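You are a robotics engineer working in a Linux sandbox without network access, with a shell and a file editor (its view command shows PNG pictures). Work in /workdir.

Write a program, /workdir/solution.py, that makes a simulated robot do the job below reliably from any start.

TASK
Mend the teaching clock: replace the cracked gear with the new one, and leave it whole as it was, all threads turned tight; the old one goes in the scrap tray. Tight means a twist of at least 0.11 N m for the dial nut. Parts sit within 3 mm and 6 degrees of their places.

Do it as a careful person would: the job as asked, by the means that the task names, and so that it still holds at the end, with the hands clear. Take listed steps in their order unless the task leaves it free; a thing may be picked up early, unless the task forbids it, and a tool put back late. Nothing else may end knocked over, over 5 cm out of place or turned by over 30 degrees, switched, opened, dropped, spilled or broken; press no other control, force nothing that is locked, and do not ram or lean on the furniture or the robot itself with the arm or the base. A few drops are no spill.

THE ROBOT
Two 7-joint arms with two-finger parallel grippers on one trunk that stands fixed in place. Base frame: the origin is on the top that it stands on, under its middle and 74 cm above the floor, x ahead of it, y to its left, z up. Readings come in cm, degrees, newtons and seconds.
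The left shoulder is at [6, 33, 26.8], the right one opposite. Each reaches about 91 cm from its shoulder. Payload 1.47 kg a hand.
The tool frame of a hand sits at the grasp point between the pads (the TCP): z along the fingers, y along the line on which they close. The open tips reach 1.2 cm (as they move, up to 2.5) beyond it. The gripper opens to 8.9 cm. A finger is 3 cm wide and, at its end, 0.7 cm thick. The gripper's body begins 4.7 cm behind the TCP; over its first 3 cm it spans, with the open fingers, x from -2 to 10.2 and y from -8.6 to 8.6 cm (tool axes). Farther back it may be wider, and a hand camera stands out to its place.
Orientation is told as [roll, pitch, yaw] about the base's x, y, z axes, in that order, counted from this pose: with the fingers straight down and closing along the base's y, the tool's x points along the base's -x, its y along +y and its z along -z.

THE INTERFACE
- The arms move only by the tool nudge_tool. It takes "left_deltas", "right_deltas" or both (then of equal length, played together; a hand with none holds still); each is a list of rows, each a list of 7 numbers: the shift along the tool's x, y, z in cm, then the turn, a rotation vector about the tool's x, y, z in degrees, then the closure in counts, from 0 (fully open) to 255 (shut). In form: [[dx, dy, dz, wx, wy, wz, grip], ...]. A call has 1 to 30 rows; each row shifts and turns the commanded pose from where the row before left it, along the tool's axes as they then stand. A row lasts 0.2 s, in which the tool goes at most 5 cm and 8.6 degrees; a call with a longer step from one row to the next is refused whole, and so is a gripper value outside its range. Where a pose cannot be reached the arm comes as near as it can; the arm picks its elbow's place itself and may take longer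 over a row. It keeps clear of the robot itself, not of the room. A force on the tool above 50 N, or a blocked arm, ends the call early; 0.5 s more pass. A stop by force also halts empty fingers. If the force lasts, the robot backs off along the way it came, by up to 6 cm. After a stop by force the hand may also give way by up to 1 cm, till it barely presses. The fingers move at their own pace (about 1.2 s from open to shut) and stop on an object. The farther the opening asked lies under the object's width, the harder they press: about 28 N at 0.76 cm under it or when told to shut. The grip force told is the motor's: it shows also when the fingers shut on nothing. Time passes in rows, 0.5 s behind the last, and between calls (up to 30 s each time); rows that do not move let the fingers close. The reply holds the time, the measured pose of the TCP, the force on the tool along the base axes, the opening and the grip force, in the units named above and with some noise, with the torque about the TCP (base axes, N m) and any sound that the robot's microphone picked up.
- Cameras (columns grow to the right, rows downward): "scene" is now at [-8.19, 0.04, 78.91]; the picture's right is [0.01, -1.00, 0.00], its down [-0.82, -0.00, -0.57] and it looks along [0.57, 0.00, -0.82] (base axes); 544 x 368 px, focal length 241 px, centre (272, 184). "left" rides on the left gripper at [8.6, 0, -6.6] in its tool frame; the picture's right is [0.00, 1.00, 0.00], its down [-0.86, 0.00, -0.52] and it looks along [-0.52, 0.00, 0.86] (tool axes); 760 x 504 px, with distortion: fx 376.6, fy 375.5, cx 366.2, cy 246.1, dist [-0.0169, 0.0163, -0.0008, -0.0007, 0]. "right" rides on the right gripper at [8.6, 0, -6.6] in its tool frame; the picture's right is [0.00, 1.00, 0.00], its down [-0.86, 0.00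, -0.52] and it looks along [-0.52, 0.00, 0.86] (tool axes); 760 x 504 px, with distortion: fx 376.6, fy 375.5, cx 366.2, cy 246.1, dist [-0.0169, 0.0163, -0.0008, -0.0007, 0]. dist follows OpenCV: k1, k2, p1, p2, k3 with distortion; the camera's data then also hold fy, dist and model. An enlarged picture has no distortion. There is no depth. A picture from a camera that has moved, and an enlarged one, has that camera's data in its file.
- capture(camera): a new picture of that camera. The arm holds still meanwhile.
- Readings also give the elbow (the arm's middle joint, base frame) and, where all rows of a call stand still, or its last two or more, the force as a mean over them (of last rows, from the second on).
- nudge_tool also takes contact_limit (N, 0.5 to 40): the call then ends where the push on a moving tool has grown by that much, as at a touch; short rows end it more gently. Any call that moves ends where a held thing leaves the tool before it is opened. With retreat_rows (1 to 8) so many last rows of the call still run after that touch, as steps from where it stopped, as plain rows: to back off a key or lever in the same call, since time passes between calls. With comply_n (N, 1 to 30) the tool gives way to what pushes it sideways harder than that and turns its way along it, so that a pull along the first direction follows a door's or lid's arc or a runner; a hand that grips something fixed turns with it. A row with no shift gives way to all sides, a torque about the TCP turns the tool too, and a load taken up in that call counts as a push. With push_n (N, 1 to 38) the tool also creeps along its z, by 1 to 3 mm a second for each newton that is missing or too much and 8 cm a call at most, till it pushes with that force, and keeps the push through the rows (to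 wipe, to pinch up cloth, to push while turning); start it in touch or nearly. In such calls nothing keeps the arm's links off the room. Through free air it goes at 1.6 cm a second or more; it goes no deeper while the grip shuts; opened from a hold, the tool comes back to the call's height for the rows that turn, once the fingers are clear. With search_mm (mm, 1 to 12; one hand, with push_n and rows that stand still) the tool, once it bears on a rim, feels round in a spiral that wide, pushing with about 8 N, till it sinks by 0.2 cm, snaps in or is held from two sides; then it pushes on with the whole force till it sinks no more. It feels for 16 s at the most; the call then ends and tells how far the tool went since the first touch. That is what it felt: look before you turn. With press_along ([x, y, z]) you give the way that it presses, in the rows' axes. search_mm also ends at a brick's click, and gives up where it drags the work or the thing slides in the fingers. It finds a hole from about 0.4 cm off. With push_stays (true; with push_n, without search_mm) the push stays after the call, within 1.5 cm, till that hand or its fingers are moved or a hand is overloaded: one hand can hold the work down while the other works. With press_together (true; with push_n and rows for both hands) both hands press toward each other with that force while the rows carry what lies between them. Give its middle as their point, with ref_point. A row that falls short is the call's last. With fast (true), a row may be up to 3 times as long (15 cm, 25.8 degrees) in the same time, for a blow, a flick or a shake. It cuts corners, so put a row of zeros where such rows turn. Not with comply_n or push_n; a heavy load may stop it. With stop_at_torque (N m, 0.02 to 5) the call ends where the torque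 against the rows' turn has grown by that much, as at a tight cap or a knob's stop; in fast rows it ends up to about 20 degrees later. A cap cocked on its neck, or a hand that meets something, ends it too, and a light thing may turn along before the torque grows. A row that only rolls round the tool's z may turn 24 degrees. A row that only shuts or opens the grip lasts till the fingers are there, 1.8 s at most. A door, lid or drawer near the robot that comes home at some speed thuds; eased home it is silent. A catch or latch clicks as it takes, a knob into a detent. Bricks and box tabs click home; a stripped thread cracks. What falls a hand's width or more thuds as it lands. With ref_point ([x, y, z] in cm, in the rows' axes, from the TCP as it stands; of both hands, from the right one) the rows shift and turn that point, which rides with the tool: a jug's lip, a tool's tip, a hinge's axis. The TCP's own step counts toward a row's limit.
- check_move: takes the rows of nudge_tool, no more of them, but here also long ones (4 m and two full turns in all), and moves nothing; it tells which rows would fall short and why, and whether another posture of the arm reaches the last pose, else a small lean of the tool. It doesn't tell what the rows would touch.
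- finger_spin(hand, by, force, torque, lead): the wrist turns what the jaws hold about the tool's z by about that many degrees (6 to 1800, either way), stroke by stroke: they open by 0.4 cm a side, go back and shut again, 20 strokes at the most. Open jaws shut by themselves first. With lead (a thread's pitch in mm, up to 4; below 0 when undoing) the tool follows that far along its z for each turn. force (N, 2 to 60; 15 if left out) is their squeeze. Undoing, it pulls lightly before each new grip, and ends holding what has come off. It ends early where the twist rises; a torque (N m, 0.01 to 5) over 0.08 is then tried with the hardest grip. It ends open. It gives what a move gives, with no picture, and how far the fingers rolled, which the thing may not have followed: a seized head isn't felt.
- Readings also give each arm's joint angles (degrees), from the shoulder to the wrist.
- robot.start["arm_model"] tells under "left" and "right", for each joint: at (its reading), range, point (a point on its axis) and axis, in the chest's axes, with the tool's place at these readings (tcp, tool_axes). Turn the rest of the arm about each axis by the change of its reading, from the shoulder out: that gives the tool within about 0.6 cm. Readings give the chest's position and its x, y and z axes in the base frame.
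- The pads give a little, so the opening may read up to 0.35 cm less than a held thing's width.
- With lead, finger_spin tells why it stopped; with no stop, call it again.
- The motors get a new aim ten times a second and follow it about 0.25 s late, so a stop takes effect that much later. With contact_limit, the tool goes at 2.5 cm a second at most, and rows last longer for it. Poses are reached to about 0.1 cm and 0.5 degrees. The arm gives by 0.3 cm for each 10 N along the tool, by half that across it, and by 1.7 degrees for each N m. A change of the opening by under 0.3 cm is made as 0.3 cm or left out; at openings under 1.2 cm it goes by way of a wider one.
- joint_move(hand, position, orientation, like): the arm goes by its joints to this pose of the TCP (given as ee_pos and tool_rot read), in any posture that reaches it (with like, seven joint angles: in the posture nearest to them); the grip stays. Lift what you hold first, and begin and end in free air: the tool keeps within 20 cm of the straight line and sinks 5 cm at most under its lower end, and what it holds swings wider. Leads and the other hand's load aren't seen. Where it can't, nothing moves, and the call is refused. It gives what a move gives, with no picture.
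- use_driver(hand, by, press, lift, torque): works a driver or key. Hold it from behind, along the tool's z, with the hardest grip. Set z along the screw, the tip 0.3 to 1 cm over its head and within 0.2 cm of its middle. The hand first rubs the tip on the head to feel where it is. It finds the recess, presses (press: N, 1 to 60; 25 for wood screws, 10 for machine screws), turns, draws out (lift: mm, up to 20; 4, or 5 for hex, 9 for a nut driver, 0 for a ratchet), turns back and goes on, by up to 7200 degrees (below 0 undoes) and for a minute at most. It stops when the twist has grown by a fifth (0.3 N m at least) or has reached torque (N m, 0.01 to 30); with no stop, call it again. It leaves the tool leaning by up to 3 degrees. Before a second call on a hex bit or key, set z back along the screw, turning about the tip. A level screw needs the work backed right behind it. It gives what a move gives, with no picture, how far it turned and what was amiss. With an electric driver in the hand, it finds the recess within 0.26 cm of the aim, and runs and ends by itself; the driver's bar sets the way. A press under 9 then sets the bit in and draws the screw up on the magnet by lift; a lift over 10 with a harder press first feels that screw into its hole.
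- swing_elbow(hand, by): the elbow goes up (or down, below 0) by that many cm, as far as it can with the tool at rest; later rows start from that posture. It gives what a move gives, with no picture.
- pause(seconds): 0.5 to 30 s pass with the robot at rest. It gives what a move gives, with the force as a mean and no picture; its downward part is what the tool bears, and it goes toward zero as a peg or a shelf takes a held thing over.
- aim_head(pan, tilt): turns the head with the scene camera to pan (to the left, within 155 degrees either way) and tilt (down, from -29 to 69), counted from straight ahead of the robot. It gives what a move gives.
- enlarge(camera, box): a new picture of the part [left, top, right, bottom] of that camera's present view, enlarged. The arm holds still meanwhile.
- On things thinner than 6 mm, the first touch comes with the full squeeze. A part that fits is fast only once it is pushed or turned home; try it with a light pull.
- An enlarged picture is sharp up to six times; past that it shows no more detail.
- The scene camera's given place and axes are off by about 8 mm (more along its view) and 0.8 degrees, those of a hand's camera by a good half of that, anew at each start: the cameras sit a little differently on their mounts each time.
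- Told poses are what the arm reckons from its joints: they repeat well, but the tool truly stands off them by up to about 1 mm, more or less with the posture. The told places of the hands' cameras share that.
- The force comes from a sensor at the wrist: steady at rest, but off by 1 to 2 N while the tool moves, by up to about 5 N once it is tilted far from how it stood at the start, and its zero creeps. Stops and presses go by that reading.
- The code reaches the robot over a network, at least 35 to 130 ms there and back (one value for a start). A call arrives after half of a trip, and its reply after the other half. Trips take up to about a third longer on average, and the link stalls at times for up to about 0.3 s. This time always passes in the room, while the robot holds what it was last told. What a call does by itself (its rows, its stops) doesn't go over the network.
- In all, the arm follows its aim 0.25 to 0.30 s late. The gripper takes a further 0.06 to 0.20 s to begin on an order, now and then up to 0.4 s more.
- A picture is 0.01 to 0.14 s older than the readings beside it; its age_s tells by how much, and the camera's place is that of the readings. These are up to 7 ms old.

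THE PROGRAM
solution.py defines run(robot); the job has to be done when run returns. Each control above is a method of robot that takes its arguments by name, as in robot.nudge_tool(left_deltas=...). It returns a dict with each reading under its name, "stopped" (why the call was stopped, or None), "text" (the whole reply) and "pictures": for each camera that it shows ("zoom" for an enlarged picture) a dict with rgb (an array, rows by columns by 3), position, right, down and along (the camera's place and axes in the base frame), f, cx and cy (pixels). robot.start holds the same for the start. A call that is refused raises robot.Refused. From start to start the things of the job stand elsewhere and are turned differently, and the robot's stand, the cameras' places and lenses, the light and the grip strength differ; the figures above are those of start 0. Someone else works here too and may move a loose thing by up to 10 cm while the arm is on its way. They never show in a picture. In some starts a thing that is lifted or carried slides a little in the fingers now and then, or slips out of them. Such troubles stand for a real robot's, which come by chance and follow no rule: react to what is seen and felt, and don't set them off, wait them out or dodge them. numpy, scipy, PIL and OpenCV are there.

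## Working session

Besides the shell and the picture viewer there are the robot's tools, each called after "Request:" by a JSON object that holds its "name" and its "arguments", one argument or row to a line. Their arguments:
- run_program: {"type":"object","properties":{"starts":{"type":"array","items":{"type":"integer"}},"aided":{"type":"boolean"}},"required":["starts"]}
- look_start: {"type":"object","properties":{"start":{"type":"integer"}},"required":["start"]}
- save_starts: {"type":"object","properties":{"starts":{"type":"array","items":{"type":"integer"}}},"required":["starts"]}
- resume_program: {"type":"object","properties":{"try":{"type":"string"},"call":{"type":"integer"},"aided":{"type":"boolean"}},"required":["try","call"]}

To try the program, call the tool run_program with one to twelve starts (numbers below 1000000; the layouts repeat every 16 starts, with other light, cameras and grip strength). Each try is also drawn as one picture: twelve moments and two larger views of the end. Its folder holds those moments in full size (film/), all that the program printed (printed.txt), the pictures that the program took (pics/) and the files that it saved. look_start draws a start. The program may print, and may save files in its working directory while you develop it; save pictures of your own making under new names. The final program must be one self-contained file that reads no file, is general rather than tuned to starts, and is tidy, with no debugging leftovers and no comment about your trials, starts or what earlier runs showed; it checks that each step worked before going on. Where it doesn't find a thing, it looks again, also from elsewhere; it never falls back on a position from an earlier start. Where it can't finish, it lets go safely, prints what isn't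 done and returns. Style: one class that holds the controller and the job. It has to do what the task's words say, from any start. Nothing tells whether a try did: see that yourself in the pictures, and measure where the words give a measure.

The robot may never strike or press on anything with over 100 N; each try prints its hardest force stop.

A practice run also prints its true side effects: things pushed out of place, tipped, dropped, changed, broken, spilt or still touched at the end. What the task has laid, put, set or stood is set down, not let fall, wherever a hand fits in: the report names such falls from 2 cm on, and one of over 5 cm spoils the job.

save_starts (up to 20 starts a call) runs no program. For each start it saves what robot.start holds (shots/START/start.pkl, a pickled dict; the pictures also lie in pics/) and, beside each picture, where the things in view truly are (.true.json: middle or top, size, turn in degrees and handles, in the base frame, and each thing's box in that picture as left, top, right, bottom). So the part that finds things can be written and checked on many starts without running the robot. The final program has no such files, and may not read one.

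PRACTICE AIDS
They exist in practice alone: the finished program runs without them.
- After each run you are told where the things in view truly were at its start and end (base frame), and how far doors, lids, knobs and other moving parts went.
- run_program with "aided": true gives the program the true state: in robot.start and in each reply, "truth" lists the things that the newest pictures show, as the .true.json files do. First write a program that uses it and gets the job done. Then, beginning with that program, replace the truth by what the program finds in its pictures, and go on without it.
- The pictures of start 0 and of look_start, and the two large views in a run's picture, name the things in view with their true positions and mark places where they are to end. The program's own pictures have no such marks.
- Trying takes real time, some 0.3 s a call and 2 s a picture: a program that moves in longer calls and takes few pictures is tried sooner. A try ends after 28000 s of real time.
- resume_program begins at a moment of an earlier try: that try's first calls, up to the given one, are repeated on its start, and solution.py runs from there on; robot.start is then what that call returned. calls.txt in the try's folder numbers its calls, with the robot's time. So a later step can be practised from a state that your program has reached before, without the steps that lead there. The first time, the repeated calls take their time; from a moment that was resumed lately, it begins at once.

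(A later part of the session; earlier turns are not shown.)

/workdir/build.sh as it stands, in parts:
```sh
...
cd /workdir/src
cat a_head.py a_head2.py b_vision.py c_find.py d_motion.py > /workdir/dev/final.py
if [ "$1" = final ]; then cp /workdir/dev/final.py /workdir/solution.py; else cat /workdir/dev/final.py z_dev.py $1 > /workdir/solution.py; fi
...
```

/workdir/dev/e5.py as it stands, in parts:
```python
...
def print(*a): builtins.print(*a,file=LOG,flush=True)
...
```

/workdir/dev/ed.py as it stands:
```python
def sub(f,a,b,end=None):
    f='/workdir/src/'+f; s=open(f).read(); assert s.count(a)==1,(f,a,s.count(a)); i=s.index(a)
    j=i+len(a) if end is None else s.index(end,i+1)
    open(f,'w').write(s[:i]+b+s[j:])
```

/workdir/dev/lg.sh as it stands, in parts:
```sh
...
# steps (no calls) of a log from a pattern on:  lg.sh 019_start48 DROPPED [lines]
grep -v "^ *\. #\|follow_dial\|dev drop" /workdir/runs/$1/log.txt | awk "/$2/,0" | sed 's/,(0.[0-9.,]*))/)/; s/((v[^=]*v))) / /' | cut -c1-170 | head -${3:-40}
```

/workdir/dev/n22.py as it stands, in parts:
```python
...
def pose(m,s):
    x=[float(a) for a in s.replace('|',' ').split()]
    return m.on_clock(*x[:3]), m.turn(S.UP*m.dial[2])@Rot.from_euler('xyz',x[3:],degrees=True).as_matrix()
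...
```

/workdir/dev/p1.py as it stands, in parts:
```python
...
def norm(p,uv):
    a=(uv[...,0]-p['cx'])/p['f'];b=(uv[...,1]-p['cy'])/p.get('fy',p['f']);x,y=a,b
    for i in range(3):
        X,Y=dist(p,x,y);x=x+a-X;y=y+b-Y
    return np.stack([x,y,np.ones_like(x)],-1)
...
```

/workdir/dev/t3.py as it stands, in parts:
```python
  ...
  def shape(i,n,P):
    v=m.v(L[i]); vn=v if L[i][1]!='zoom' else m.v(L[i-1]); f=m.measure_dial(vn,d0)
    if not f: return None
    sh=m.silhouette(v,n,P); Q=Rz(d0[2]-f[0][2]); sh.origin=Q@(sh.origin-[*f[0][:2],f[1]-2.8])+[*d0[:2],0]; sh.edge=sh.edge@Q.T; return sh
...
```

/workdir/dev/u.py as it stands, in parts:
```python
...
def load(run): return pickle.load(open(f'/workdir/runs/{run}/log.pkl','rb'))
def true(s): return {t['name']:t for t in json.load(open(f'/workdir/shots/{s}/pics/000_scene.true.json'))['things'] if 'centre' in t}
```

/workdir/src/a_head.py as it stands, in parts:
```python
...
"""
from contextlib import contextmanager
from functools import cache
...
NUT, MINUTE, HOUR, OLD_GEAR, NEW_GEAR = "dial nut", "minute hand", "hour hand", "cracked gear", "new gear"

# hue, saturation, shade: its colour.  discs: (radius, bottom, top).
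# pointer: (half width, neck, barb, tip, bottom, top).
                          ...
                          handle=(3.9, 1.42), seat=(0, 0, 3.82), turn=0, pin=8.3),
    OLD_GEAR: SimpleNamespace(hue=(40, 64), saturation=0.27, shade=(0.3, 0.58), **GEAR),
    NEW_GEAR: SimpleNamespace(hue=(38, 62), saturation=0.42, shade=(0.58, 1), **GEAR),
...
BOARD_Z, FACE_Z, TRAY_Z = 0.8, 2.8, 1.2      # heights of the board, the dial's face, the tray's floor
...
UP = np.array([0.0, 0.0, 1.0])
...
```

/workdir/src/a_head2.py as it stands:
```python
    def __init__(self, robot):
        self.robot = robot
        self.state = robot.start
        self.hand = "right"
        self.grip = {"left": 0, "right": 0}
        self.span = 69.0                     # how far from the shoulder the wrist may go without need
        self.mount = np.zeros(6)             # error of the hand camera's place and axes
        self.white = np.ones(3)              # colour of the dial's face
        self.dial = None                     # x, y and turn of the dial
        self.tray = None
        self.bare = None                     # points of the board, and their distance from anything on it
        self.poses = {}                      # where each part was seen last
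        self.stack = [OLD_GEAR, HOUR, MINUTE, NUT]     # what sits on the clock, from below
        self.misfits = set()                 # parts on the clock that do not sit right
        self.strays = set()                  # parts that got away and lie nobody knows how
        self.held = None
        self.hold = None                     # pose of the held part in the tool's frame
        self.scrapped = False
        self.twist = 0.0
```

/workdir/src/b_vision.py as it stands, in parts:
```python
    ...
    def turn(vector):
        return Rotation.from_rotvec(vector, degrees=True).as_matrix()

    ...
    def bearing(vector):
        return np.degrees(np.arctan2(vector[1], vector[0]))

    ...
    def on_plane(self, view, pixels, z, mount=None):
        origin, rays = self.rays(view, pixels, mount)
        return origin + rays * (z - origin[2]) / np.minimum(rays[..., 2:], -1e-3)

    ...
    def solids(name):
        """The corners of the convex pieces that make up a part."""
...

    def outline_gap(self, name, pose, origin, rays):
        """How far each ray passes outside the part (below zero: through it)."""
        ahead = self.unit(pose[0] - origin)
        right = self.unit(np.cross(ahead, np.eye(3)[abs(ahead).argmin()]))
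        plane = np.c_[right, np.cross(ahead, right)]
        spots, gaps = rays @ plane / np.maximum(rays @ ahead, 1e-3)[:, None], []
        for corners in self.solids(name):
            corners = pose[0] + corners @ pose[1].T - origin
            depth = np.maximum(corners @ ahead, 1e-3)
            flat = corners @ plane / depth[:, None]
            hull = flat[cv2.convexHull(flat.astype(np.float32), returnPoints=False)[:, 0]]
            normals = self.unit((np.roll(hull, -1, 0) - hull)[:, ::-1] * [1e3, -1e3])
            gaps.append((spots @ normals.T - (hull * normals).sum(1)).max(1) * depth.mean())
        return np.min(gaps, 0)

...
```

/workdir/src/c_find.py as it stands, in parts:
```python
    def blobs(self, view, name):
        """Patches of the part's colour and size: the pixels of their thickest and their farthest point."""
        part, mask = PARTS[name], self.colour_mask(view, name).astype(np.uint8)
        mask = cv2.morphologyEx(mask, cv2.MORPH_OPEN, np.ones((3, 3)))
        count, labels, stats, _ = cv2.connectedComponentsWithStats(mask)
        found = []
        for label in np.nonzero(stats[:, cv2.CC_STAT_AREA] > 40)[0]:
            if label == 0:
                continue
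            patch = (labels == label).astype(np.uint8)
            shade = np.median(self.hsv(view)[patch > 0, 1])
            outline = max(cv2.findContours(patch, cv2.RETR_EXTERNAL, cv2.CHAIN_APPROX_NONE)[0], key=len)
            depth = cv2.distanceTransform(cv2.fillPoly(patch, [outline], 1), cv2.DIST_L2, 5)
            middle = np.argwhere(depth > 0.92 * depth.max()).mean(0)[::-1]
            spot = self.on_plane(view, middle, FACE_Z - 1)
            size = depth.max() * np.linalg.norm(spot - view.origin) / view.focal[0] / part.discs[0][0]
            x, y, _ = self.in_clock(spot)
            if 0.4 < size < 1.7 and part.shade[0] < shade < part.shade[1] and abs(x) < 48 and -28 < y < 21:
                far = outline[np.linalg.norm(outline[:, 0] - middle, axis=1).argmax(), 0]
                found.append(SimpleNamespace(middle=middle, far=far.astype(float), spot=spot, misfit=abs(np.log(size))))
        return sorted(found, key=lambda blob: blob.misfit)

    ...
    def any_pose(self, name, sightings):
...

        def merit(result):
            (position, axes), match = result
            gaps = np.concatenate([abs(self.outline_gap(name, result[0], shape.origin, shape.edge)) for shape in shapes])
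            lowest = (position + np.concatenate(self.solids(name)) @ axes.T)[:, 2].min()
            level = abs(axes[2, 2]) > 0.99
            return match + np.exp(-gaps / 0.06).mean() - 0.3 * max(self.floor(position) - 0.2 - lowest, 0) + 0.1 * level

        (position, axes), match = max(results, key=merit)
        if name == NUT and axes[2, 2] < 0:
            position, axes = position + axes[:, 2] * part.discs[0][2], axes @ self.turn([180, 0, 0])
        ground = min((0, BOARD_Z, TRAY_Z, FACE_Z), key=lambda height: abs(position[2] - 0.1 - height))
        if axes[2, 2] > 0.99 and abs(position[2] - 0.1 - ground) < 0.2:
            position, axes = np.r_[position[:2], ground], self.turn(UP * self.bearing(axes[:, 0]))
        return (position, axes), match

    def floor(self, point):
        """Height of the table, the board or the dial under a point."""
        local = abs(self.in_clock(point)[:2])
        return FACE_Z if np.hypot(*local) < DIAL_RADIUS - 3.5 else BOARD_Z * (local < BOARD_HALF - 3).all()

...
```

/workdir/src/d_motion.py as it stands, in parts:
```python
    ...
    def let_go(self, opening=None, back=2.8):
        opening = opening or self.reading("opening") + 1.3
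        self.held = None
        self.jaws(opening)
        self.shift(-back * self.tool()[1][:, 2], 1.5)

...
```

```bash
cd /workdir; for s in 51 55 62 63; do echo == $s; awk '/DROPPED minute/,0' runs/019_start$s/log.txt | grep -v follow_dial | sed 's/ q[rl][-0-9,]*//; s/,(0.[0-9.,]*))/)/' | cut -c1-190 | awk '/any_pose/{f=1} f' | head -22; done
```

```text
== 51
   = any_pose(minute hand,((v12,v13,v),(v14,v15,v),(v16,v17,v))) (<4.98 2.59 4.04|-93.0 4.4 125.8>,0.89)
  = search <4.98 2.59 4.04|-93.0 4.4 125.8>
  > t=152 #99 tip_over(minute hand)
   . #100 t=158.0 n18  <2.66 0.91 13.31|-179.9 0.0 -53.8> roll 34 F[-0.3, 0.1, 0.0] Mz 0.00 op 0.00  
   . #101 t=159.0 n2  <2.81 0.94 10.13|180.0 -0.1 -53.9> roll 34 F[-0.1, -0.1, 0.2] Mz 0.00 op 0.00  
   . #102 t=161.3 n8 cont=4 <2.72 0.90 7.79|180.0 -0.1 -53.9> roll 34 F[-0.1, 0.1, 1.1] Mz 0.00 op 0.00 STOP the force on the tool changed by as mu 
   . #103 t=164.1 n11 cont=4 <4.46 2.28 7.76|180.0 -0.2 -53.9> roll 32 F[0.0, -0.1, 0.3] Mz 0.00 op 0.00  
   . #104 t=164.9 n1  <4.09 2.00 7.74|180.0 -0.1 -54.0> roll 32 F[-0.2, -0.2, 0.1] Mz -0.01 op 0.00  
   . #105 t=165.9 n2  <4.07 2.00 13.24|180.0 -0.2 -53.9> roll 32 F[-0.2, -0.3, 0.0] Mz 0.00 op 0.00  
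  > t=166 #105 search(minute hand)
   . #106 t=167.3 n4  <5.22 -0.60 21.98|180.0 0.3 -85.2> roll -0 F[0.4, 0.1, 0.2] Mz -0.01 op 8.11  
   . #108 t=168.5 n3  <4.36 3.05 15.06|179.9 -0.2 -85.5> roll 0 F[0.2, 0.1, 0.0] Mz 0.00 op 8.80  
   . #111 t=172.2 n14  <4.64 3.71 15.00|179.8 -0.2 24.7> roll 110 F[-0.5, -0.1, 0.1] Mz 0.00 op 8.80  
   . #114 t=178.3 n27  <3.93 3.68 14.98|179.9 -0.1 163.9> roll -110 F[0.2, -0.1, 0.0] Mz 0.00 op 8.80  
   = any_pose(minute hand,((v19,v20,v),(v21,v22,v),(v23,v24,v))) (<4.99 2.60 4.03|-94.3 4.5 125.8>,0.91)
  = search <4.99 2.60 4.03|-94.3 4.5 125.8>
  > t=178 #116 tip_over(minute hand)
   . #117 t=183.8 n17  <2.74 0.93 13.30|179.7 -0.2 -53.8> roll 34 F[0.0, 0.0, -0.1] Mz 0.00 op 0.00  
   . #118 t=184.7 n2  <2.77 1.03 10.19|-179.8 0.3 -53.9> roll 34 F[0.1, 0.3, -0.1] Mz 0.00 op 0.00  
   . #119 t=187.0 n8 cont=4 <2.81 0.95 7.75|179.7 -0.2 -53.9> roll 34 F[0.0, 0.3, 1.1] Mz 0.00 op 0.00 STOP the force on the tool changed by as mu 
   . #120 t=189.8 n11 cont=4 <4.55 2.23 7.74|179.7 -0.2 -53.8> roll 32 F[0.5, 0.1, 0.1] Mz 0.00 op 0.00  
   . #121 t=190.6 n1  <4.12 1.94 7.75|179.7 -0.2 -53.9> roll 32 F[0.3, 0.1, 0.4] Mz 0.00 op 0.00  
== 55
   = any_pose(minute hand,((v17,v18,v),(v19,v20,v))) (<2.49 0.41 5.54|-2.7 17.6 94.5>,0.93)
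  = search <2.49 0.41 5.54|-2.7 17.6 94.5>
  . #108 t=183.9 n26  <2.06 2.03 13.20|177.3 18.0 94.6> roll 83 F[0.3, 0.7, 0.9] Mz -0.02 op 3.63  
  . #109 t=184.8 n1  <2.14 2.08 10.84|177.4 17.3 94.7> roll 83 F[0.0, 0.5, 0.3] Mz 0.00 op 3.63  
  = look_for(minute hand,v22,<2.49 0.41 5.54|-2.7 17.6 94.5>) (<2.50 0.35 5.50|-1.5 18.0 94.2>,0.93)
 = approach hold[0.  0.  2.8][180.   0.   0.]
 > t=185 #110 close_on(minute hand,hold[0.  0.  2.8][180.   0.   0.])
  . #111 t=185.8 n1  <2.25 1.95 10.63|178.4 18.2 94.0> roll 83 F[-2.1, 1.1, 4.2] Mz -0.05 op 3.73  
  . #112 t=186.9 n7 cont=5 <2.25 1.95 10.64|178.3 18.2 93.9> roll 83 F[-0.1, 0.9, 1.0] Mz 0.00 op 3.63 STOP the force on the tool changed by as mu 
  . #113 t=187.7 n1  <2.24 1.95 10.64|178.3 18.2 94.0> roll 83 F[0.1, 0.8, 0.9] Mz 0.01 op 3.63  
  . #114 t=188.8 n2  <2.09 2.76 13.24|178.2 18.2 93.9> roll 82 F[0.6, 0.4, 0.5] Mz -0.04 op 3.63  
 = close_on False
 > t=189 #114 approach(minute hand,<16.50 0.80 0.80|0.0 0.0 90.0>)
  . #115 t=189.7 n1  <2.25 2.08 13.24|178.6 17.8 94.5> roll 83 F[0.3, 0.3, 0.2] Mz -0.01 op 3.63  
  . #116 t=190.5 n1  <2.18 2.19 10.81|178.9 18.2 94.2> roll 82 F[-0.1, 0.6, 0.1] Mz 0.00 op 3.63  
  = look_for(minute hand,v23,<2.50 0.35 5.50|-1.5 18.0 94.2>) (<2.51 0.35 5.48|-1.8 17.7 94.2>,0.93)
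 = approach hold[0.  0.  2.8][180.   0.   0.]
 > t=190 #117 close_on(minute hand,hold[0.  0.  2.8][180.   0.   0.])
  . #118 t=191.5 n1  <2.29 1.95 10.63|178.3 17.6 94.1> roll 83 F[0.0, 2.4, 2.7] Mz -0.04 op 3.63  
  . #119 t=192.5 n7 cont=5 <2.27 1.92 10.64|178.4 17.7 94.0> roll 83 F[0.1, 0.3, 1.2] Mz -0.01 op 3.63 STOP the force on the tool changed by as mu 
  . #120 t=193.3 n1  <2.26 1.93 10.64|178.4 17.7 94.1> roll 83 F[0.1, 0.0, 0.9] Mz 0.00 op 3.63  
  . #121 t=194.4 n2  <2.10 2.81 13.29|178.2 17.6 94.2> roll 82 F[0.0, 0.5, 0.7] Mz 0.00 op 3.63  
== 62
   = any_pose(minute hand,((v12,v13,v),(v14,v15,v),(v16,v17,v))) (<7.61 1.01 2.80|0.0 0.0 108.8>,0.88)
  = search <7.61 1.01 2.80|0.0 0.0 108.8>
  . #100 t=162.8 n14  <7.66 1.00 13.20|179.8 0.2 -71.2> roll -0 F[0.1, -0.2, 0.1] Mz 0.01 op 3.64  
  . #101 t=164.0 n2  <7.65 1.05 8.46|179.8 -0.2 -71.3> roll -0 F[0.0, -0.2, 0.1] Mz 0.01 op 3.64  
  = look_for(minute hand,v18,<7.61 1.01 2.80|0.0 0.0 108.8>) (<7.56 1.01 2.80|1.1 0.3 108.6>,0.86)
 = approach hold[0.  0.  2.8][180.   0. 180.]
 > t=164 #102 close_on(minute hand,hold[0.  0.  2.8][180.   0. 180.])
  . #103 t=165.2 n1  <7.55 1.01 8.05|179.3 -0.3 -71.4> roll -0 F[0.1, -0.1, 0.4] Mz 0.01 op 3.64  
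  . #104 t=166.6 n7 cont=5 <7.59 0.91 7.61|179.0 -0.6 -71.5> roll -0 F[-0.2, -0.5, 0.8] Mz 0.01 op 3.67 STOP the force on the tool changed by as mu 
  . #105 t=167.4 n1  <7.56 1.03 7.62|179.0 -0.1 -71.4> roll -0 F[-0.2, -0.3, 0.8] Mz 0.00 op 3.67  
  . #106 t=168.5 n2  <7.65 1.13 10.38|179.0 -0.0 -71.4> roll -0 F[-0.2, -0.2, 0.3] Mz 0.00 op 3.64  
 = close_on False
 > t=168 #106 approach(minute hand,<16.32 1.58 0.80|0.0 0.0 90.0>)
  . #107 t=169.3 n1  <7.64 1.07 13.22|179.0 -0.1 -71.4> roll -0 F[0.1, -0.1, 0.5] Mz 0.00 op 3.64  
  . #108 t=170.2 n1  <7.63 1.05 13.21|179.0 -0.1 -71.4> roll -0 F[-0.1, -0.3, 0.4] Mz 0.00 op 3.64  
  . #109 t=171.4 n2  <7.69 1.07 8.34|178.6 -0.6 -71.4> roll -0 F[0.2, -0.2, 0.5] Mz 0.01 op 3.64  
  = look_for(minute hand,v19,<7.56 1.01 2.80|1.1 0.3 108.6>) (<7.54 1.00 2.80|2.1 0.4 108.5>,0.85)
 = approach hold[0.  0.  2.8][180.   0. 180.]
 > t=171 #110 close_on(minute hand,hold[0.  0.  2.8][180.   0. 180.])
  . #111 t=173.3 n7 cont=5 <7.72 0.99 7.61|178.4 -1.0 -71.4> roll -0 F[0.3, 0.0, 1.8] Mz 0.01 op 3.67 STOP the force on the tool changed by as mu 
  . #112 t=174.1 n1  <7.68 1.08 7.61|178.3 -0.5 -71.4> roll -0 F[0.2, 0.1, 1.2] Mz 0.00 op 3.64  
  . #113 t=175.2 n2  <7.77 1.11 10.30|178.4 -0.5 -71.4> roll -0 F[0.1, -0.3, 0.4] Mz 0.00 op 3.64  
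== 63
   = any_pose(minute hand,((v54,v55,v),(v56,v57,v),(v58,v59,v))) (<14.32 -0.73 0.80|0.0 0.0 98.1>,0.93)
  = search <14.32 -0.73 0.80|0.0 0.0 98.1>
  . #254 t=363.9 n30  <14.24 -0.63 13.20|-179.9 0.0 75.2> roll 139 F[-0.2, -1.6, -0.4] Mz 0.01 op 3.65  
  . #255 t=364.7 n1  <14.25 -0.63 13.11|-179.8 0.1 83.3> roll 148 F[-0.2, -1.2, -0.4] Mz 0.01 op 3.65  
  . #256 t=365.9 n3  <14.43 -0.70 6.39|179.9 -0.3 83.3> roll 147 F[-0.2, -1.2, -0.1] Mz 0.01 op 3.65  
  = look_for(minute hand,v60,<14.32 -0.73 0.80|0.0 0.0 98.1>) (<14.31 -0.71 0.81|-0.3 1.7 98.4>,0.94)
 = approach hold[0.  0.  2.8][180.   0. -15.]
 > t=366 #257 close_on(minute hand,hold[0.  0.  2.8][180.   0. -15.])
  . #258 t=366.8 n1  <14.13 -0.61 6.08|179.3 1.7 83.2> roll 148 F[-0.3, -1.4, 0.1] Mz 0.01 op 3.65  
  . #259 t=367.6 n1  <14.27 -0.53 5.96|179.2 1.7 83.3> roll 148 F[0.0, -1.3, -0.1] Mz 0.01 op 3.65  
  . #260 t=369.6 n6 cont=5 <14.37 -0.66 4.33|179.4 1.7 83.3> roll 148 F[0.0, -1.3, 0.7] Mz 0.02 op 3.65 STOP the force on the tool changed by as mu 
  . #261 t=370.4 n1  <14.36 -0.64 4.33|179.3 1.7 83.3> roll 148 F[0.0, -1.4, 0.7] Mz 0.02 op 3.65  
  . #262 t=371.4 n2  <14.30 -0.52 7.11|179.2 1.7 83.3> roll 148 F[0.0, -1.0, -0.1] Mz 0.01 op 3.65  
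 = close_on False
 > t=371 #262 approach(minute hand,<0.00 0.00 5.98|0.0 0.0 90.0>)
  . #263 t=372.8 n3  <14.38 -0.53 13.20|179.3 1.5 83.3> roll 147 F[-0.3, -1.1, -0.2] Mz 0.00 op 3.65  
  . #264 t=373.6 n1  <14.25 -0.60 13.18|179.4 1.5 83.3> roll 148 F[-0.2, -1.2, -0.2] Mz 0.01 op 3.65  
  . #265 t=374.8 n3  <14.20 -0.57 6.39|179.4 1.5 83.3> roll 148 F[-0.1, -1.4, 0.0] Mz 0.01 op 3.65  
  = look_for(minute hand,v61,<14.31 -0.71 0.81|-0.3 1.7 98.4>) (<14.32 -0.72 0.81|0.0 2.1 98.5>,0.93)
 = approach hold[0.  0.  2.8][180.   0. -15.]
 > t=375 #266 close_on(minute hand,hold[0.  0.  2.8][180.   0. -15.])
  . #267 t=377.0 n7 cont=5 <14.31 -0.63 4.30|179.6 2.1 83.3> roll 148 F[-0.4, -1.4, 1.1] Mz 0.00 op 3.65 STOP the force on the tool changed by as mu 
```

```bash
cd /workdir; rm -rf src_v2; cp -r src src_v2; cat dev/ed.py; cat dev/res.py; python - <<'E'
import json
d=json.load(open('/workdir/shots/0/pics/000_scene.true.json')) if __import__('os').path.exists('/workdir/shots/0/pics/000_scene.true.json') else None
print(d if d else __import__('os').listdir('/workdir/shots/0/pics'))
E
```

```text
def sub(f,a,b,end=None):
    f='/workdir/src/'+f; s=open(f).read(); assert s.count(a)==1,(f,a,s.count(a)); i=s.index(a)
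    j=i+len(a) if end is None else s.index(end,i+1)
    open(f,'w').write(s[:i]+b+s[j:])

def restore(robot, state, layout):
    first = _pickle.load(open(f"/workdir/shots/{layout}/start.pkl", "rb"))
    for key in ("arm_model", "chest position"): robot.start.setdefault(key, first[key])
    m = ClockMender(robot); m.__dict__.update(state)
    m.find_clock = m.choose_arm = m.survey = lambda: None
    return m
{'time_s': 0.0, 'things': [{'name': 'teaching clock dial', 'centre': [46.6, -6.0, 4.5], 'size': [23.2, 23.2, 7.4], 'yaw': 41.0, 'tilt': 0, 'foot_top_z': [0.8, 8.3], 'box': [256, 160, 316, 211]}, {'name': 'new gear', 'centre': [65.2, 0.8, 1.9], 'size': [6.2, 6.2, 2.1], 'yaw': 41.0, 'tilt': 0, 'foot_top_z': [0.8, 2.9], 'box': [261, 144, 276, 155]}, {'name': 'hour hand', 'centre': [47.7, -5.1, 4.9], 'size': [9.5, 6.7, 2.1], 'yaw': 41.0, 'tilt': 0, 'foot_top_z': [3.8, 5.9], 'box': [275, 168, 295, 188]}, {'name': 'minute hand', 'centre': [43.9, -2.9, 6.3], 'size': [10.3, 2.2, 1.1], 'yaw': 131.0, 'tilt': 3, 'foot_top_z': [5.5, 7.2], 'box': [267, 177, 288, 191]}, {'name': 'dial nut', 'centre': [46.6, -6.0, 7.8], 'size': [2.8, 2.8, 1.2], 'yaw': 41.0, 'tilt': 0, 'foot_top_z': [7.2, 8.4], 'box': [283, 170, 290, 178]}, {'name': 'cracked gear', 'centre': [49.3, -9.2, 3.9], 'size': [6.2, 6.2, 2.1], 'yaw': 41.0, 'tilt': 0, 'foot_top_z': [2.8, 4.9], 'box': [289, 169, 302, 183]}, {'name': 'scrap tray', 'top': [23.2, -15.6, 1.2], 'size': [10.0, 10.0], 'yaw': 41.0}, {'name': 'leaflet', 'centre': [21.7, 22.1, 13.3], 'size': [42.0, 19.3, 26.5], 'yaw': 51.0, 'tilt': 0, 'foot_top_z': [0.0, 26.5], 'box': [113, 178, 270, 316]}, {'name': 'clock lesson board', 'centre': [46.6, -6.0, 0.9], 'size': [62.0, 31.0, 1.7], 'yaw': 41.0, 'tilt': 0, 'foot_top_z': [0.0, 1.7], 'box': [209, 127, 375, 273]}]}
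```

```bash
cd /workdir/src; grep -n "pinch" -A8 ../runs/019_start53/log.txt | cut -c1-200 | head -60
```

```text
349:  > t=360 #249 pinch(<-9.17 4.93 20.80|144.7 5.9 8.3>)
350-   . #250 t=365.9 n0  <-9.16 8.44 40.66|144.7 5.8 8.3> roll 66 F[0.1, -0.6, 0.2] Mz 0.00 op 8.87 ql60,12,-23,85,34,61,43  
351-   . #251 t=367.7 n6  <-9.15 7.81 24.87|144.6 5.8 8.3> roll 66 F[0.1, -0.3, 0.8] Mz 0.00 op 2.55 ql62,17,-22,103,47,42,28  
352-   . #252 t=368.5 n1  <-9.16 7.23 24.07|144.7 5.8 8.3> roll 66 F[0.5, -0.4, 0.2] Mz -0.02 op 2.55 ql62,18,-21,103,48,41,27  
353-   . #253 t=371.1 n10 cont=5 <-9.29 4.94 20.78|145.0 6.3 8.3> roll 68 F[0.0, 0.0, 0.5] Mz 0.01 op 2.55 ql61,24,-19,100,51,39,26  
354-   . #254 t=372.7 n1  <-9.29 4.92 20.80|144.9 6.3 8.2> roll 68 F[0.3, -0.5, 0.7] Mz -0.01 op 0.41 ql61,24,-19,100,51,39,26  
355:  = pinch True
356-  . #255 t=373.9 n1  <-8.77 -0.58 16.96|-159.7 52.1 -53.3> roll -77 F[-1.0, -0.5, -2.0] Mz -0.12 op 7.89 qr-42,23,36,113,37,76,34  
357-  . #256 t=375.4 n5  <-7.87 -5.39 20.37|-159.8 52.1 -53.3> roll -70 F[-1.1, -0.4, -2.1] Mz -0.13 op 7.89 qr-44,24,34,105,34,85,36  
358-  . #257 t=378.4 n12  <-9.20 5.01 20.71|-145.0 -6.0 -171.7> roll -112 F[0.4, 0.1, 0.5] Mz -0.03 op 0.41 ql39,23,6,102,37,33,-147  
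359-  > t=378 #257 take_back(hour hand)
360-   . #258 t=379.8 n4  <-8.27 -2.59 18.27|169.2 54.4 -90.6> roll -86 F[-1.2, -0.6, -2.1] Mz -0.14 op 3.67 qr-39,24,32,109,36,81,56  
361-   = look_for(hour hand,v50,<-9.47 2.41 14.65|10.4 -54.6 89.8>,(0.20,0.20,0.20,2)) (<-9.60 2.34 14.73|12.5 -52.2 87.5>,0.95)
362-   > t=380 #259 close_on(hour hand,hold[0.  0.  3.3][180.   0. 180.])
363-    . #260 t=380.8 n1  <-8.57 -2.20 18.13|168.0 52.4 -91.8> roll -87 F[-1.1, -0.4, -1.7] Mz -0.12 op 3.67 qr-38,22,32,110,36,80,58  
```

```bash
cd /workdir/src; awk '/> .*turn_over/,0' ../runs/019_start53/log.txt | grep -v follow_dial | cut -c1-215 | head -70
```

```text
 > t=353 #245 turn_over()
  > t=353 #245 offer()
   . #246 t=358.0 n23  <-8.91 -0.60 19.01|180.0 0.2 -69.6> roll -77 F[-0.2, 0.0, -0.5] Mz 0.01 op 6.60 qr-25,0,38,123,0,57,76  
   . #247 t=360.0 n7  <-8.74 -0.60 16.99|-159.5 52.2 -53.1> roll -77 F[-0.9, -0.7, -2.4] Mz -0.11 op 6.60 qr-42,23,36,113,37,76,34  
   = check_hold() (v48,True) hold [0.11 0.08 0.88] [-34.2 176.7  -1.1] at <-8.91 0.03 16.38|-169.9 -54.3 90.0>
  > t=360 #249 pinch(<-9.17 4.93 20.80|144.7 5.9 8.3>)
   . #250 t=365.9 n0  <-9.16 8.44 40.66|144.7 5.8 8.3> roll 66 F[0.1, -0.6, 0.2] Mz 0.00 op 8.87 ql60,12,-23,85,34,61,43  
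   . #251 t=367.7 n6  <-9.15 7.81 24.87|144.6 5.8 8.3> roll 66 F[0.1, -0.3, 0.8] Mz 0.00 op 2.55 ql62,17,-22,103,47,42,28  
   . #252 t=368.5 n1  <-9.16 7.23 24.07|144.7 5.8 8.3> roll 66 F[0.5, -0.4, 0.2] Mz -0.02 op 2.55 ql62,18,-21,103,48,41,27  
   . #253 t=371.1 n10 cont=5 <-9.29 4.94 20.78|145.0 6.3 8.3> roll 68 F[0.0, 0.0, 0.5] Mz 0.01 op 2.55 ql61,24,-19,100,51,39,26  
   . #254 t=372.7 n1  <-9.29 4.92 20.80|144.9 6.3 8.2> roll 68 F[0.3, -0.5, 0.7] Mz -0.01 op 0.41 ql61,24,-19,100,51,39,26  
  = pinch True
  . #255 t=373.9 n1  <-8.77 -0.58 16.96|-159.7 52.1 -53.3> roll -77 F[-1.0, -0.5, -2.0] Mz -0.12 op 7.89 qr-42,23,36,113,37,76,34  
  . #256 t=375.4 n5  <-7.87 -5.39 20.37|-159.8 52.1 -53.3> roll -70 F[-1.1, -0.4, -2.1] Mz -0.13 op 7.89 qr-44,24,34,105,34,85,36  
  . #257 t=378.4 n12  <-9.20 5.01 20.71|-145.0 -6.0 -171.7> roll -112 F[0.4, 0.1, 0.5] Mz -0.03 op 0.41 ql39,23,6,102,37,33,-147  
  > t=378 #257 take_back(hour hand)
   . #258 t=379.8 n4  <-8.27 -2.59 18.27|169.2 54.4 -90.6> roll -86 F[-1.2, -0.6, -2.1] Mz -0.14 op 3.67 qr-39,24,32,109,36,81,56  
   = look_for(hour hand,v50,<-9.47 2.41 14.65|10.4 -54.6 89.8>,(0.20,0.20,0.20,2)) (<-9.60 2.34 14.73|12.5 -52.2 87.5>,0.95)
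   > t=380 #259 close_on(hour hand,hold[0.  0.  3.3][180.   0. 180.])
    . #260 t=380.8 n1  <-8.57 -2.20 18.13|168.0 52.4 -91.8> roll -87 F[-1.1, -0.4, -1.7] Mz -0.12 op 3.67 qr-38,22,32,110,36,80,58  
    . #261 t=382.8 n7 cont=5 <-9.04 -0.13 16.74|167.2 52.1 -92.7> roll -90 F[-1.0, -0.4, -2.0] Mz -0.11 op 3.67 qr-37,22,32,113,37,77,58  
    . #262 t=384.2 n1  <-9.03 -0.14 16.73|167.2 52.1 -92.7> roll -90 F[-0.9, -0.5, -1.9] Mz -0.11 op 2.21 qr-37,22,32,113,37,77,58  
   = close_on True
  . #263 t=385.4 n1  <-9.25 4.97 20.73|-145.0 -6.1 -171.6> roll -112 F[0.1, -0.4, 0.3] Mz 0.00 op 2.58 ql41,23,4,101,38,34,-147  
  . #264 t=387.0 n5  <-9.24 8.47 25.66|-145.0 -6.1 -171.5> roll -114 F[0.4, -0.5, 0.2] Mz -0.02 op 2.58 ql39,14,3,104,37,39,-146  
  . #265 t=388.6 n5  <-9.18 8.55 39.97|-145.1 -6.1 -171.5> roll -114 F[0.2, -0.3, 0.1] Mz 0.00 op 2.58 ql38,11,2,87,28,58,-133  
  . #266 t=390.2 n0  <-4.43 44.76 46.06|179.9 0.0 174.0> roll -167 F[0.0, -0.4, 0.1] Mz 0.00 op 2.58 ql21,1,-8,77,0,102,-167  
  . #267 t=392.2 n7  <-9.04 -0.23 18.67|179.8 0.1 -82.5> roll -90 F[-0.4, -0.1, -0.6] Mz 0.02 op 2.21 qr-22,0,36,124,0,56,90  
 > t=392 #267 slide_on(hour hand)
 = slide_on False
 . #268 t=393.0 n1 cont=10 <-9.05 -0.24 18.80|179.8 0.3 -82.5> roll -90 F[-0.4, -0.3, -0.5] Mz 0.03 op 2.21 qr-22,0,36,124,0,56,90  
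 > t=393 #268 park()
  = free_place(hour hand,()) <-14.49 -11.07 0.80|0.0 0.0 0.0>
  . #269 t=395.7 n10  <-14.44 -11.06 13.19|-179.7 -0.2 -159.9> roll -153 F[-0.5, 0.1, -0.9] Mz 0.02 op 2.21 qr-30,-6,29,140,3,45,150  
  = check_hold() (v51,True) hold [ 0.12 -0.    3.15] [ -3.1  -1.2 178.9] at <-14.56 -11.13 10.04|-1.1 -1.7 21.1>
  > t=396 #271 lower(<-14.49 -11.07 0.80|0.0 0.0 20.0>)
   . #272 t=396.8 n1  <-14.26 -11.10 13.24|179.2 -1.7 -161.2> roll -154 F[-0.2, -0.1, -0.5] Mz 0.02 op 2.21 qr-30,-4,29,137,3,48,152  
   . #273 t=397.9 n3  <-14.25 -10.90 7.16|179.2 -1.7 -161.1> roll -154 F[-0.4, -0.1, -0.5] Mz 0.02 op 2.21 qr-29,5,29,140,-4,37,157  
   . #274 t=399.9 n7 cont=5 <-14.28 -11.13 4.60|179.5 -2.1 -160.7> roll -154 F[-0.3, -0.1, -0.4] Mz 0.02 op 2.21 qr-28,9,27,141,-9,33,160  
   . #275 t=402.1 n9 cont=3 <-14.29 -11.06 4.05|179.1 -1.8 -161.2> roll -154 F[-0.6, -0.2, -0.5] Mz 0.01 op 2.21 qr-29,10,28,141,-9,32,161 STOP the force on the tool changed by as mu 
   . #276 t=403.2 n1  <-14.29 -11.05 4.04|179.1 -1.8 -161.2> roll -154 F[-0.6, -0.1, -0.4] Mz 0.02 op 3.60 qr-29,10,28,141,-9,32,161  
   . #277 t=404.2 n2  <-14.22 -11.07 6.85|179.1 -1.8 -161.2> roll -154 F[-0.5, 0.0, -0.3] Mz 0.02 op 3.60 qr-30,6,29,140,-4,37,158  
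   = look_for(hour hand,v53,<-14.51 -11.09 0.80|0.0 0.0 20.0>,(0.60,0.60,0.04,2)) (<-14.43 -11.07 0.85|0.1 -0.1 21.3>,0.98)
  = lower True
> t=404 #278 put_on(hour hand)
 > t=404 #278 approach(hour hand,<0.00 0.00 3.82|0.0 0.0 0.0>)
  . #279 t=405.6 n3  <-14.18 -11.06 13.22|179.0 -1.8 -161.1> roll -154 F[-0.4, -0.1, -0.3] Mz 0.02 op 3.60 qr-30,-4,29,137,2,48,152  
  . #280 t=410.6 n22  <-14.44 -11.11 13.21|180.0 0.3 21.5> roll 29 F[-0.4, -0.1, -0.2] Mz 0.02 op 3.60 qr-18,-5,17,139,2,46,-30  
  . #281 t=411.8 n3  <-14.41 -11.04 6.95|-179.7 -0.1 21.3> roll 28 F[-0.7, -0.1, 0.2] Mz 0.02 op 3.60 qr-18,4,17,143,-1,34,-28  
  = look_for(hour hand,v54,<-14.43 -11.07 0.85|0.1 -0.1 21.3>,(0.60,0.60,0.04,2)) (<-14.45 -11.11 0.88|0.4 -0.9 21.2>,0.98)
 = approach hold[0.  0.  3.3][180.   0.   0.]
 > t=412 #282 close_on(hour hand,hold[0.  0.  3.3][180.   0.   0.])
  . #283 t=412.8 n1  <-14.49 -11.15 6.61|-179.6 -0.8 21.3> roll 28 F[-0.4, -0.3, -0.2] Mz 0.02 op 3.60 qr-18,4,16,143,-1,32,-28  
  . #284 t=414.8 n7 cont=5 <-14.43 -11.13 4.08|-179.6 -0.8 21.3> roll 28 F[-0.6, -0.2, -0.1] Mz 0.02 op 3.60 qr-17,8,16,144,-3,28,-26  
  . #285 t=416.1 n1  <-14.42 -11.14 4.09|-179.6 -0.8 21.3> roll 28 F[-0.4, -0.3, 0.2] Mz 0.02 op 2.21 qr-17,8,16,144,-3,28,-26  
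 = close_on True
 > t=416 #285 lift()
  . #286 t=417.5 n4 cont=7 <-14.52 -11.12 5.30|-179.6 -0.8 21.4> roll 28 F[-0.6, -0.1, -0.6] Mz 0.02 op 2.21 qr-18,6,16,144,-2,30,-27  
  . #287 t=418.8 n3  <-14.50 -11.10 13.27|-179.6 -0.8 21.3> roll 28 F[-0.6, -0.2, -0.5] Mz 0.02 op 2.21 qr-17,-6,16,140,3,45,-31  
 > t=419 #287 slide_on(hour hand)
  . #288 t=420.7 n7  <0.13 -0.12 13.16|179.9 -0.6 -0.0> roll -6 F[-0.5, 0.1, -0.2] Mz 0.01 op 2.21 qr-9,22,24,107,-11,53,14  
  > t=421 #288 line_up(arr)
   = check_hold() (v55,True) hold [-0.03  0.05  3.27] [-0.9 -0.2  0.3] at <0.13 -0.17 9.89|-1.0 -0.4 -0.3>
   . #291 t=421.8 n1  <0.03 0.05 12.96|-179.0 0.3 0.1> roll -6 F[-0.7, -0.3, -0.8] Mz 0.03 op 2.21 qr-9,22,24,107,-10,53,13  
   . #292 t=422.6 n1  <-0.06 -0.02 11.87|-179.2 -0.3 0.6> roll -6 F[-0.6, -0.2, -0.5] Mz 0.01 op 2.21 qr-9,23,24,108,-10,51,13  
   = check_hold() (v57,True) hold [-0.08  0.03  3.35] [-0.9 -0.4  0.5] at <-0.13 0.00 8.52|-0.1 0.1 0.1>
   . #295 t=423.7 n1  <0.06 -0.07 11.76|-179.1 -0.2 0.6> roll -6 F[-0.4, -0.2, -0.5] Mz 0.01 op 2.21 qr-9,23,24,108,-10,51,13  
   . #296 t=424.5 n1  <0.10 0.04 11.99|-179.3 -0.7 0.1> roll -6 F[-0.5, -0.1, -0.6] Mz 0.03 op 2.21 qr-9,23,23,108,-11,50,14  
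   . #297 t=425.3 n1  <0.04 -0.07 11.81|-179.1 -0.2 0.6> roll -6 F[-0.5, 0.0, -0.4] Mz 0.03 op 2.21 qr-9,23,24,108,-10,51,13  
   . #298 t=426.1 n1  <0.05 -0.07 11.96|-179.1 -0.2 0.6> roll -6 F[-0.5, -0.1, -0.5] Mz 0.03 op 2.21 qr-9,23,24,108,-10,51,13  
```

```bash
cd /workdir/src; grep -n "blocked\|Blocked" -B14 -A14 ../runs/019_start53/log.txt | grep -v follow_dial | cut -c1-215 | head -60; grep -n "DROP" ../runs/019_start53/log.txt
```

```text
214-  . #160 t=236.0 n7 cont=5 <-3.31 -2.30 7.48|-179.6 -0.3 102.9> roll 99 F[-3.7, -2.5, 1.6] Mz 0.04 op 8.33 qr-37,29,50,118,-30,47,-78 STOP the force on the tool changed by as mu 
215-  . #161 t=236.8 n1  <-3.29 -2.29 7.45|-179.6 -0.3 102.8> roll 99 F[-2.7, -3.7, 1.5] Mz -0.03 op 8.33 qr-37,29,50,118,-30,47,-78  
216-  . #162 t=237.8 n2  <-3.20 -2.21 10.24|-179.6 -0.3 102.8> roll 99 F[-0.1, -0.2, -0.2] Mz 0.01 op 8.23 qr-38,26,53,116,-27,50,-80  
217- = close_on False
218- > t=238 #162 approach(hour hand,<-14.07 -10.78 0.80|0.0 0.0 0.0>)
219-  . #163 t=238.6 n1  <-3.23 -2.16 13.30|-179.6 -0.3 102.9> roll 99 F[-0.3, -0.3, -0.1] Mz 0.01 op 8.23 qr-41,23,56,115,-23,54,-83  
220-  . #164 t=239.3 n1  <-3.26 -2.04 13.15|-179.6 -0.3 102.9> roll 99 F[-0.1, -0.5, -0.2] Mz 0.00 op 8.23 qr-40,23,55,115,-23,54,-82  
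221-  . #165 t=240.3 n2  <-2.83 -1.91 9.29|179.1 -0.8 103.3> roll 99 F[4.0, 0.3, 9.6] Mz -0.03 op 8.47 qr-38,27,52,117,-28,48,-80  
222-  = look_for(hour hand,v32,<-3.33 -2.02 4.99|179.7 0.4 -76.9>,(0.60,0.60,0.04,2)) (<-3.18 -1.97 5.00|-179.6 0.4 -77.1>,0.97)
223- = approach hold[-0.   -0.    0.83][  0.   0. 180.]
224- > t=240 #166 close_on(hour hand,hold[-0.   -0.    0.83][  0.   0. 180.])
225-  . #167 t=241.4 n1  <-2.67 -1.82 8.94|178.0 -0.4 102.7> roll 98 F[9.3, 4.2, 17.7] Mz -0.13 op 8.77 qr-37,27,51,118,-29,46,-79  
226-  . #168 t=242.8 n1  <-2.62 -1.85 8.87|178.5 -0.4 102.9> roll 99 F[14.9, 6.1, 25.2] Mz -0.08 op 8.87 qr-37,28,51,118,-29,46,-79  
227-  . #169 t=243.6 n1  <-2.77 -1.88 8.90|177.9 -0.6 102.8> roll 99 F[16.6, 8.5, 34.1] Mz -0.22 op 8.91 qr-38,27,51,118,-28,45,-79  
228:  . #170 t=244.8 n1  <-2.58 -1.84 9.13|178.2 -0.6 102.9> roll 99 F[0.3, -0.2, 4.6] Mz 0.00 op 8.36 qr-37,27,51,118,-28,46,-80 STOP the arm was blocked (hand on something 
229: ! close_on Blocked('the arm was stopped: stopped in row 1 (right hand): the arm was blocked (hand on something outside); the commanded pose is now the measured one')
230:! put_away Blocked('the arm was stopped: stopped in row 1 (right hand): the arm was blocked (hand on something outside); the commanded pose is now the measured one')
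231-> t=245 #170 note_block()
232- . #171 t=245.8 n2  <-2.69 -1.90 12.91|178.8 -0.6 102.8> roll 99 F[-0.3, -0.6, -0.3] Mz 0.01 op 8.23 qr-40,23,54,116,-23,51,-83  
233- . #172 t=246.6 n1  <-3.96 -2.04 13.18|178.8 -0.6 102.9> roll 99 F[-0.3, -0.3, -0.3] Mz 0.01 op 8.23 qr-42,20,56,119,-21,50,-84  
234-> t=247 #172 put_away(cracked gear)
235- > t=247 #172 approach(cracked gear,<-23.48 7.77 1.20|0.0 0.0 0.0>)
236-  . #173 t=250.6 n16  <0.04 -4.09 13.28|-179.9 -0.1 -30.1> roll -32 F[-0.3, 0.2, 0.1] Mz 0.01 op 3.03 qr-19,21,30,109,-13,53,41  
237-  . #174 t=251.6 n2  <0.06 -4.17 8.96|179.9 0.0 -29.6> roll -31 F[-0.3, -0.1, -0.3] Mz 0.01 op 3.03 qr-17,26,28,110,-16,48,42  
239-  = look_for(cracked gear,v33,<-0.00 -4.20 2.80|0.0 0.0 0.0>,(0.04,0.04,0.40,1.50)) (<-0.08 -4.17 2.84|-3.1 -0.4 1.8>,0.88)
240- = approach hold[0.   0.   3.35][180.   0. -30.]
241- > t=252 #175 close_on(cracked gear,hold[0.   0.   3.35][180.   0. -30.])
242-  . #176 t=252.5 n1  <-0.19 -3.92 8.59|177.7 -2.1 -28.4> roll -31 F[-0.3, -0.2, 0.3] Mz 0.01 op 3.03 qr-15,26,26,111,-20,47,45  
243-  . #177 t=254.3 n7 cont=5 <-0.13 -3.91 7.29|177.7 -2.2 -28.3> roll -31 F[-0.1, -0.3, 0.4] Mz 0.02 op 3.03 qr-14,27,26,111,-21,45,46 STOP the force on the tool changed by as mu 
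244-  . #178 t=255.1 n1  <-0.14 -3.91 7.31|177.6 -1.7 -28.4> roll -31 F[-0.1, -0.2, 0.3] Mz 0.02 op 3.03 qr-14,27,26,110,-20,46,46  
1:DROPS {2, 3, 7}
142:  DROPPED hour hand
173:  DROPPED hour hand
486:  DROPPED dial nut
```

```bash
cd /workdir/src; grep -h -o "STOP .*" ../runs/01[4-9]*/log.txt | cut -c1-45 | sort | uniq -c; grep -h "STOP the arm was bl" ../runs/01[4-9]*/log.txt | cut -c1-120
cat > /tmp/e1.py <<'E'
from ed import sub
sub('a_head.py','from contextlib import contextmanager','from collections import namedtuple\nfrom contextlib import contextmanager')
sub('a_head.py','# hue, saturation, shade','''# A way to take a part that lies rolled so far about its x: the width between the fingers, the spot
# between their tips and the headings open to the hand. A makeshift grip only serves to move it aside.
Grip = namedtuple("Grip", "roll width spot headings makeshift", defaults=[False])
ANY, ALONG, ENDS = range(0, 360, 15), (0, 180, -15, 15, 165, 195), (0, 180)

# hue, saturation, shade: its colour.  discs: (radius, bottom, top).
# pointer: (half width, neck, barb, tip, bottom, top).  grips: the one for mounting comes first.
# handle: (x, z) of the other hand's finger tips when that takes it by its flat end.
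# seat, turn: its place on the clock.  pin: height of the top of the pin that it slides over.
GEAR = dict(discs=[(3.24, 0.05, 0.45), (0.95, 0, 2.1)], pointer=None,
            grips=[Grip(0, 1.6, (0, 0, 0.8), ANY), Grip(180, 6.4, (0, 0, 1.05), ANY)],
            handle=(1.8, 0.25), seat=(0, -4.2, 2.8), turn=0, pin=4.4)
PARTS = {
    NUT: SimpleNamespace(
        hue=(25, 56), saturation=0.45, shade=(0.55, 1), discs=[(1.37, 0, 1.17)], pointer=None,
        grips=[Grip(0, 2.7, (0, 0, 0.25), ANY), Grip(0, 2.7, (0, 0, 0.65), ANY, True),
               Grip(90, 1.17, (0, -0.2, 0.58), ENDS, True)],
        seat=(0, 0, 7.2), turn=0, pin=8.3),
    MINUTE: SimpleNamespace(
        hue=(205, 250), saturation=0.33, shade=(0.4, 1), discs=[(1.08, 0, 1.07)],
        pointer=(0.3, 7.58, 0.61, 9.18, 0.12, 0.44),
        grips=[Grip(0, 2.2, (0, 0, 0.25), ALONG), Grip(180, 2.2, (0, 0, 0.8), ALONG),
               Grip(0, 2.2, (0, 0, 0.56), ANY, True),
               *[Grip(roll, width, (x, y, z), ENDS, True) for x in (3, 4.4, 5.8) for roll, width, y, z in (
                   (0, 0.6, 0, 0.12), (180, 0.6, 0, 0.48), (90, 0.32, -0.35, 0.28), (-90, 0.32, 0.35, 0.28))]],
        handle=(6.2, 0.28), seat=(0, 0, 5.98), turn=90, pin=8.3),
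    HOUR: SimpleNamespace(
        hue=(338, 374), saturation=0.33, shade=(0.4, 1), discs=[(3.44, 0.03, 0.47), (1.1, 0, 2.1)],
        pointer=(0.45, 4.6, 0.82, 6.21, 1.27, 1.57),
        grips=[Grip(0, 2.2, (0, 0, 0.75), ALONG), Grip(180, 6.8, (0, 0, 1.05), ALONG),
               Grip(0, 1.6, (5.2, 0, 1.0), ENDS, True), Grip(180, 1.6, (5.2, 0, 1.6), ENDS, True)],
        handle=(3.9, 1.42), seat=(0, 0, 3.82), turn=0, pin=8.3),
''',end='    OLD_GEAR: Simple')
sub('a_head2.py','''        self.held = None
''','''        self.balked = []                     # tool poses at which the fingers did not get around a part
        self.held = None
        self.taken = None                    # the grip on the held part
''')
sub('b_vision.py','''    def outline_gap(''','''    def lowest(self, name, pose):
        return (pose[0] + np.concatenate(self.solids(name)) @ pose[1].T)[:, 2].min()

    def outline_gap(''')
# blobs
sub('c_find.py','''            spot = self.on_plane(view, middle, FACE_Z - 1)
''','''            track = np.array([self.on_plane(view, middle, z) for z in np.arange(FACE_Z - 1, 9.5, 0.5)])
            from_arbor = np.linalg.norm(track[:, :2] - self.dial[:2], axis=1)
            spot = track[from_arbor.argmin() if from_arbor.min() < 2.5 else 0]
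''')
sub('c_find.py','''                found.append(SimpleNamespace(middle=middle, far=far.astype(float), spot=spot, misfit=abs(np.log(size))))
''','''                found.append(SimpleNamespace(middle=middle, far=far.astype(float), track=track, spot=spot,
                                             misfit=abs(np.log(size))))
''')
sub('c_find.py','''            (position, axes), match = result
''','''            pose, match = result
            gaps = np.concatenate([self.outline_gap(name, pose, shape.origin, shape.edge) for shape in shapes])
            sunk = max(self.floor(pose[0]) - 0.2 - self.lowest(name, pose), 0)
            return match + np.exp(-abs(gaps) / 0.06).mean() - 0.3 * sunk + 0.1 * (abs(pose[1][2, 2]) > 0.99)
''',end='\n        (position, axes), match = max(results')
sub('c_find.py','''        ground = min((0''','''        if not part.pointer:
            axes = axes @ self.turn(UP * (self.bearing(axes[2]) - 90))
        ground = min((0''')
E
PYTHONPATH=../dev python /tmp/e1.py; grep -n "grasp\|overturned\|grip_width\|grips" d_motion.py
```

```text
     16 STOP it sank and bears again, or is held fr 
      1 STOP the arm was blocked (hand on something 
      2 STOP the arm was blocked (upper arm on some 
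    317 STOP the force on the tool changed by as mu 
      2 STOP the force on the tool passed its limit 
      7 STOP the held thing left the tool; the comm 
     33 STOP the torque grew by the amount asked; t 
  . #137 t=205.1 n3  <18.70 -6.69 9.63|-179.8 -0.1 -45.0> roll 18 F[0.2, 0.2, 0.5] Mz -0.01 op 2.89 ql17,55,-5,56,4,69,1
 . #140 t=208.9 n6  <18.61 -6.82 20.70|-179.9 -0.7 -45.1> roll 18 F[0.0, 0.0, 0.5] Mz -0.01 op 4.48 ql16,54,-5,39,4,86,1
  . #170 t=244.8 n1  <-2.58 -1.84 9.13|178.2 -0.6 102.9> roll 99 F[0.3, -0.2, 4.6] Mz 0.00 op 8.36 qr-37,27,51,118,-28,4
284:    def grasp(self, name, heading, lean=0, overturned=False):
286:        width, height = PARTS[name].grips[overturned]
287:        side = self.turn([180 * overturned, 0, 0])
293:    def is_overturned(hold):
296:    def grip_width(self, name, hold):
297:        return PARTS[name].grips[self.is_overturned(hold)][0]
299:    def plan_grasp(self, name, pose, goal):
302:        overturned = bool(pose[1][2, 2] < 0)
305:                hold = self.grasp(name, heading, lean, overturned)
306:                opening, here = self.grip_width(name, hold) + 1.4, self.holding_pose(pose, hold)
310:                    cost += 8 * (heading % 180 > 0) + (40 * (heading < 90) if overturned else 4 * (heading > 90))
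311:                if not overturned:
329:            hold = self.plan_grasp(name, pose, goal)
331:            self.aim_jaws(self.grip_width(name, hold) + 1.4)
368:        pose, width = self.holding_pose(self.poses[name], hold), self.grip_width(name, hold)
404:                if self.is_overturned(self.hold):
406:                if not self.is_overturned(self.hold):
433:        hold = self.grasp(name, 180 * (self.hold[1][0, 0] < 0))
434:        self.aim_jaws(self.grip_width(name, hold) + 1.4)
504:            ground = goal[0][2] - PARTS[self.held].discs[-1][2] * self.is_overturned(self.hold)
540:            if self.is_overturned(self.hold):
664:        """Opens the fingers, rolls the wrist back and grips the nut anew, the tips at that height."""
669:        if abs(self.jaws(0) - PARTS[NUT].grips[0][0]) > 0.35:
700:                self.held, self.hold = NUT, self.grasp(NUT, 0)
```

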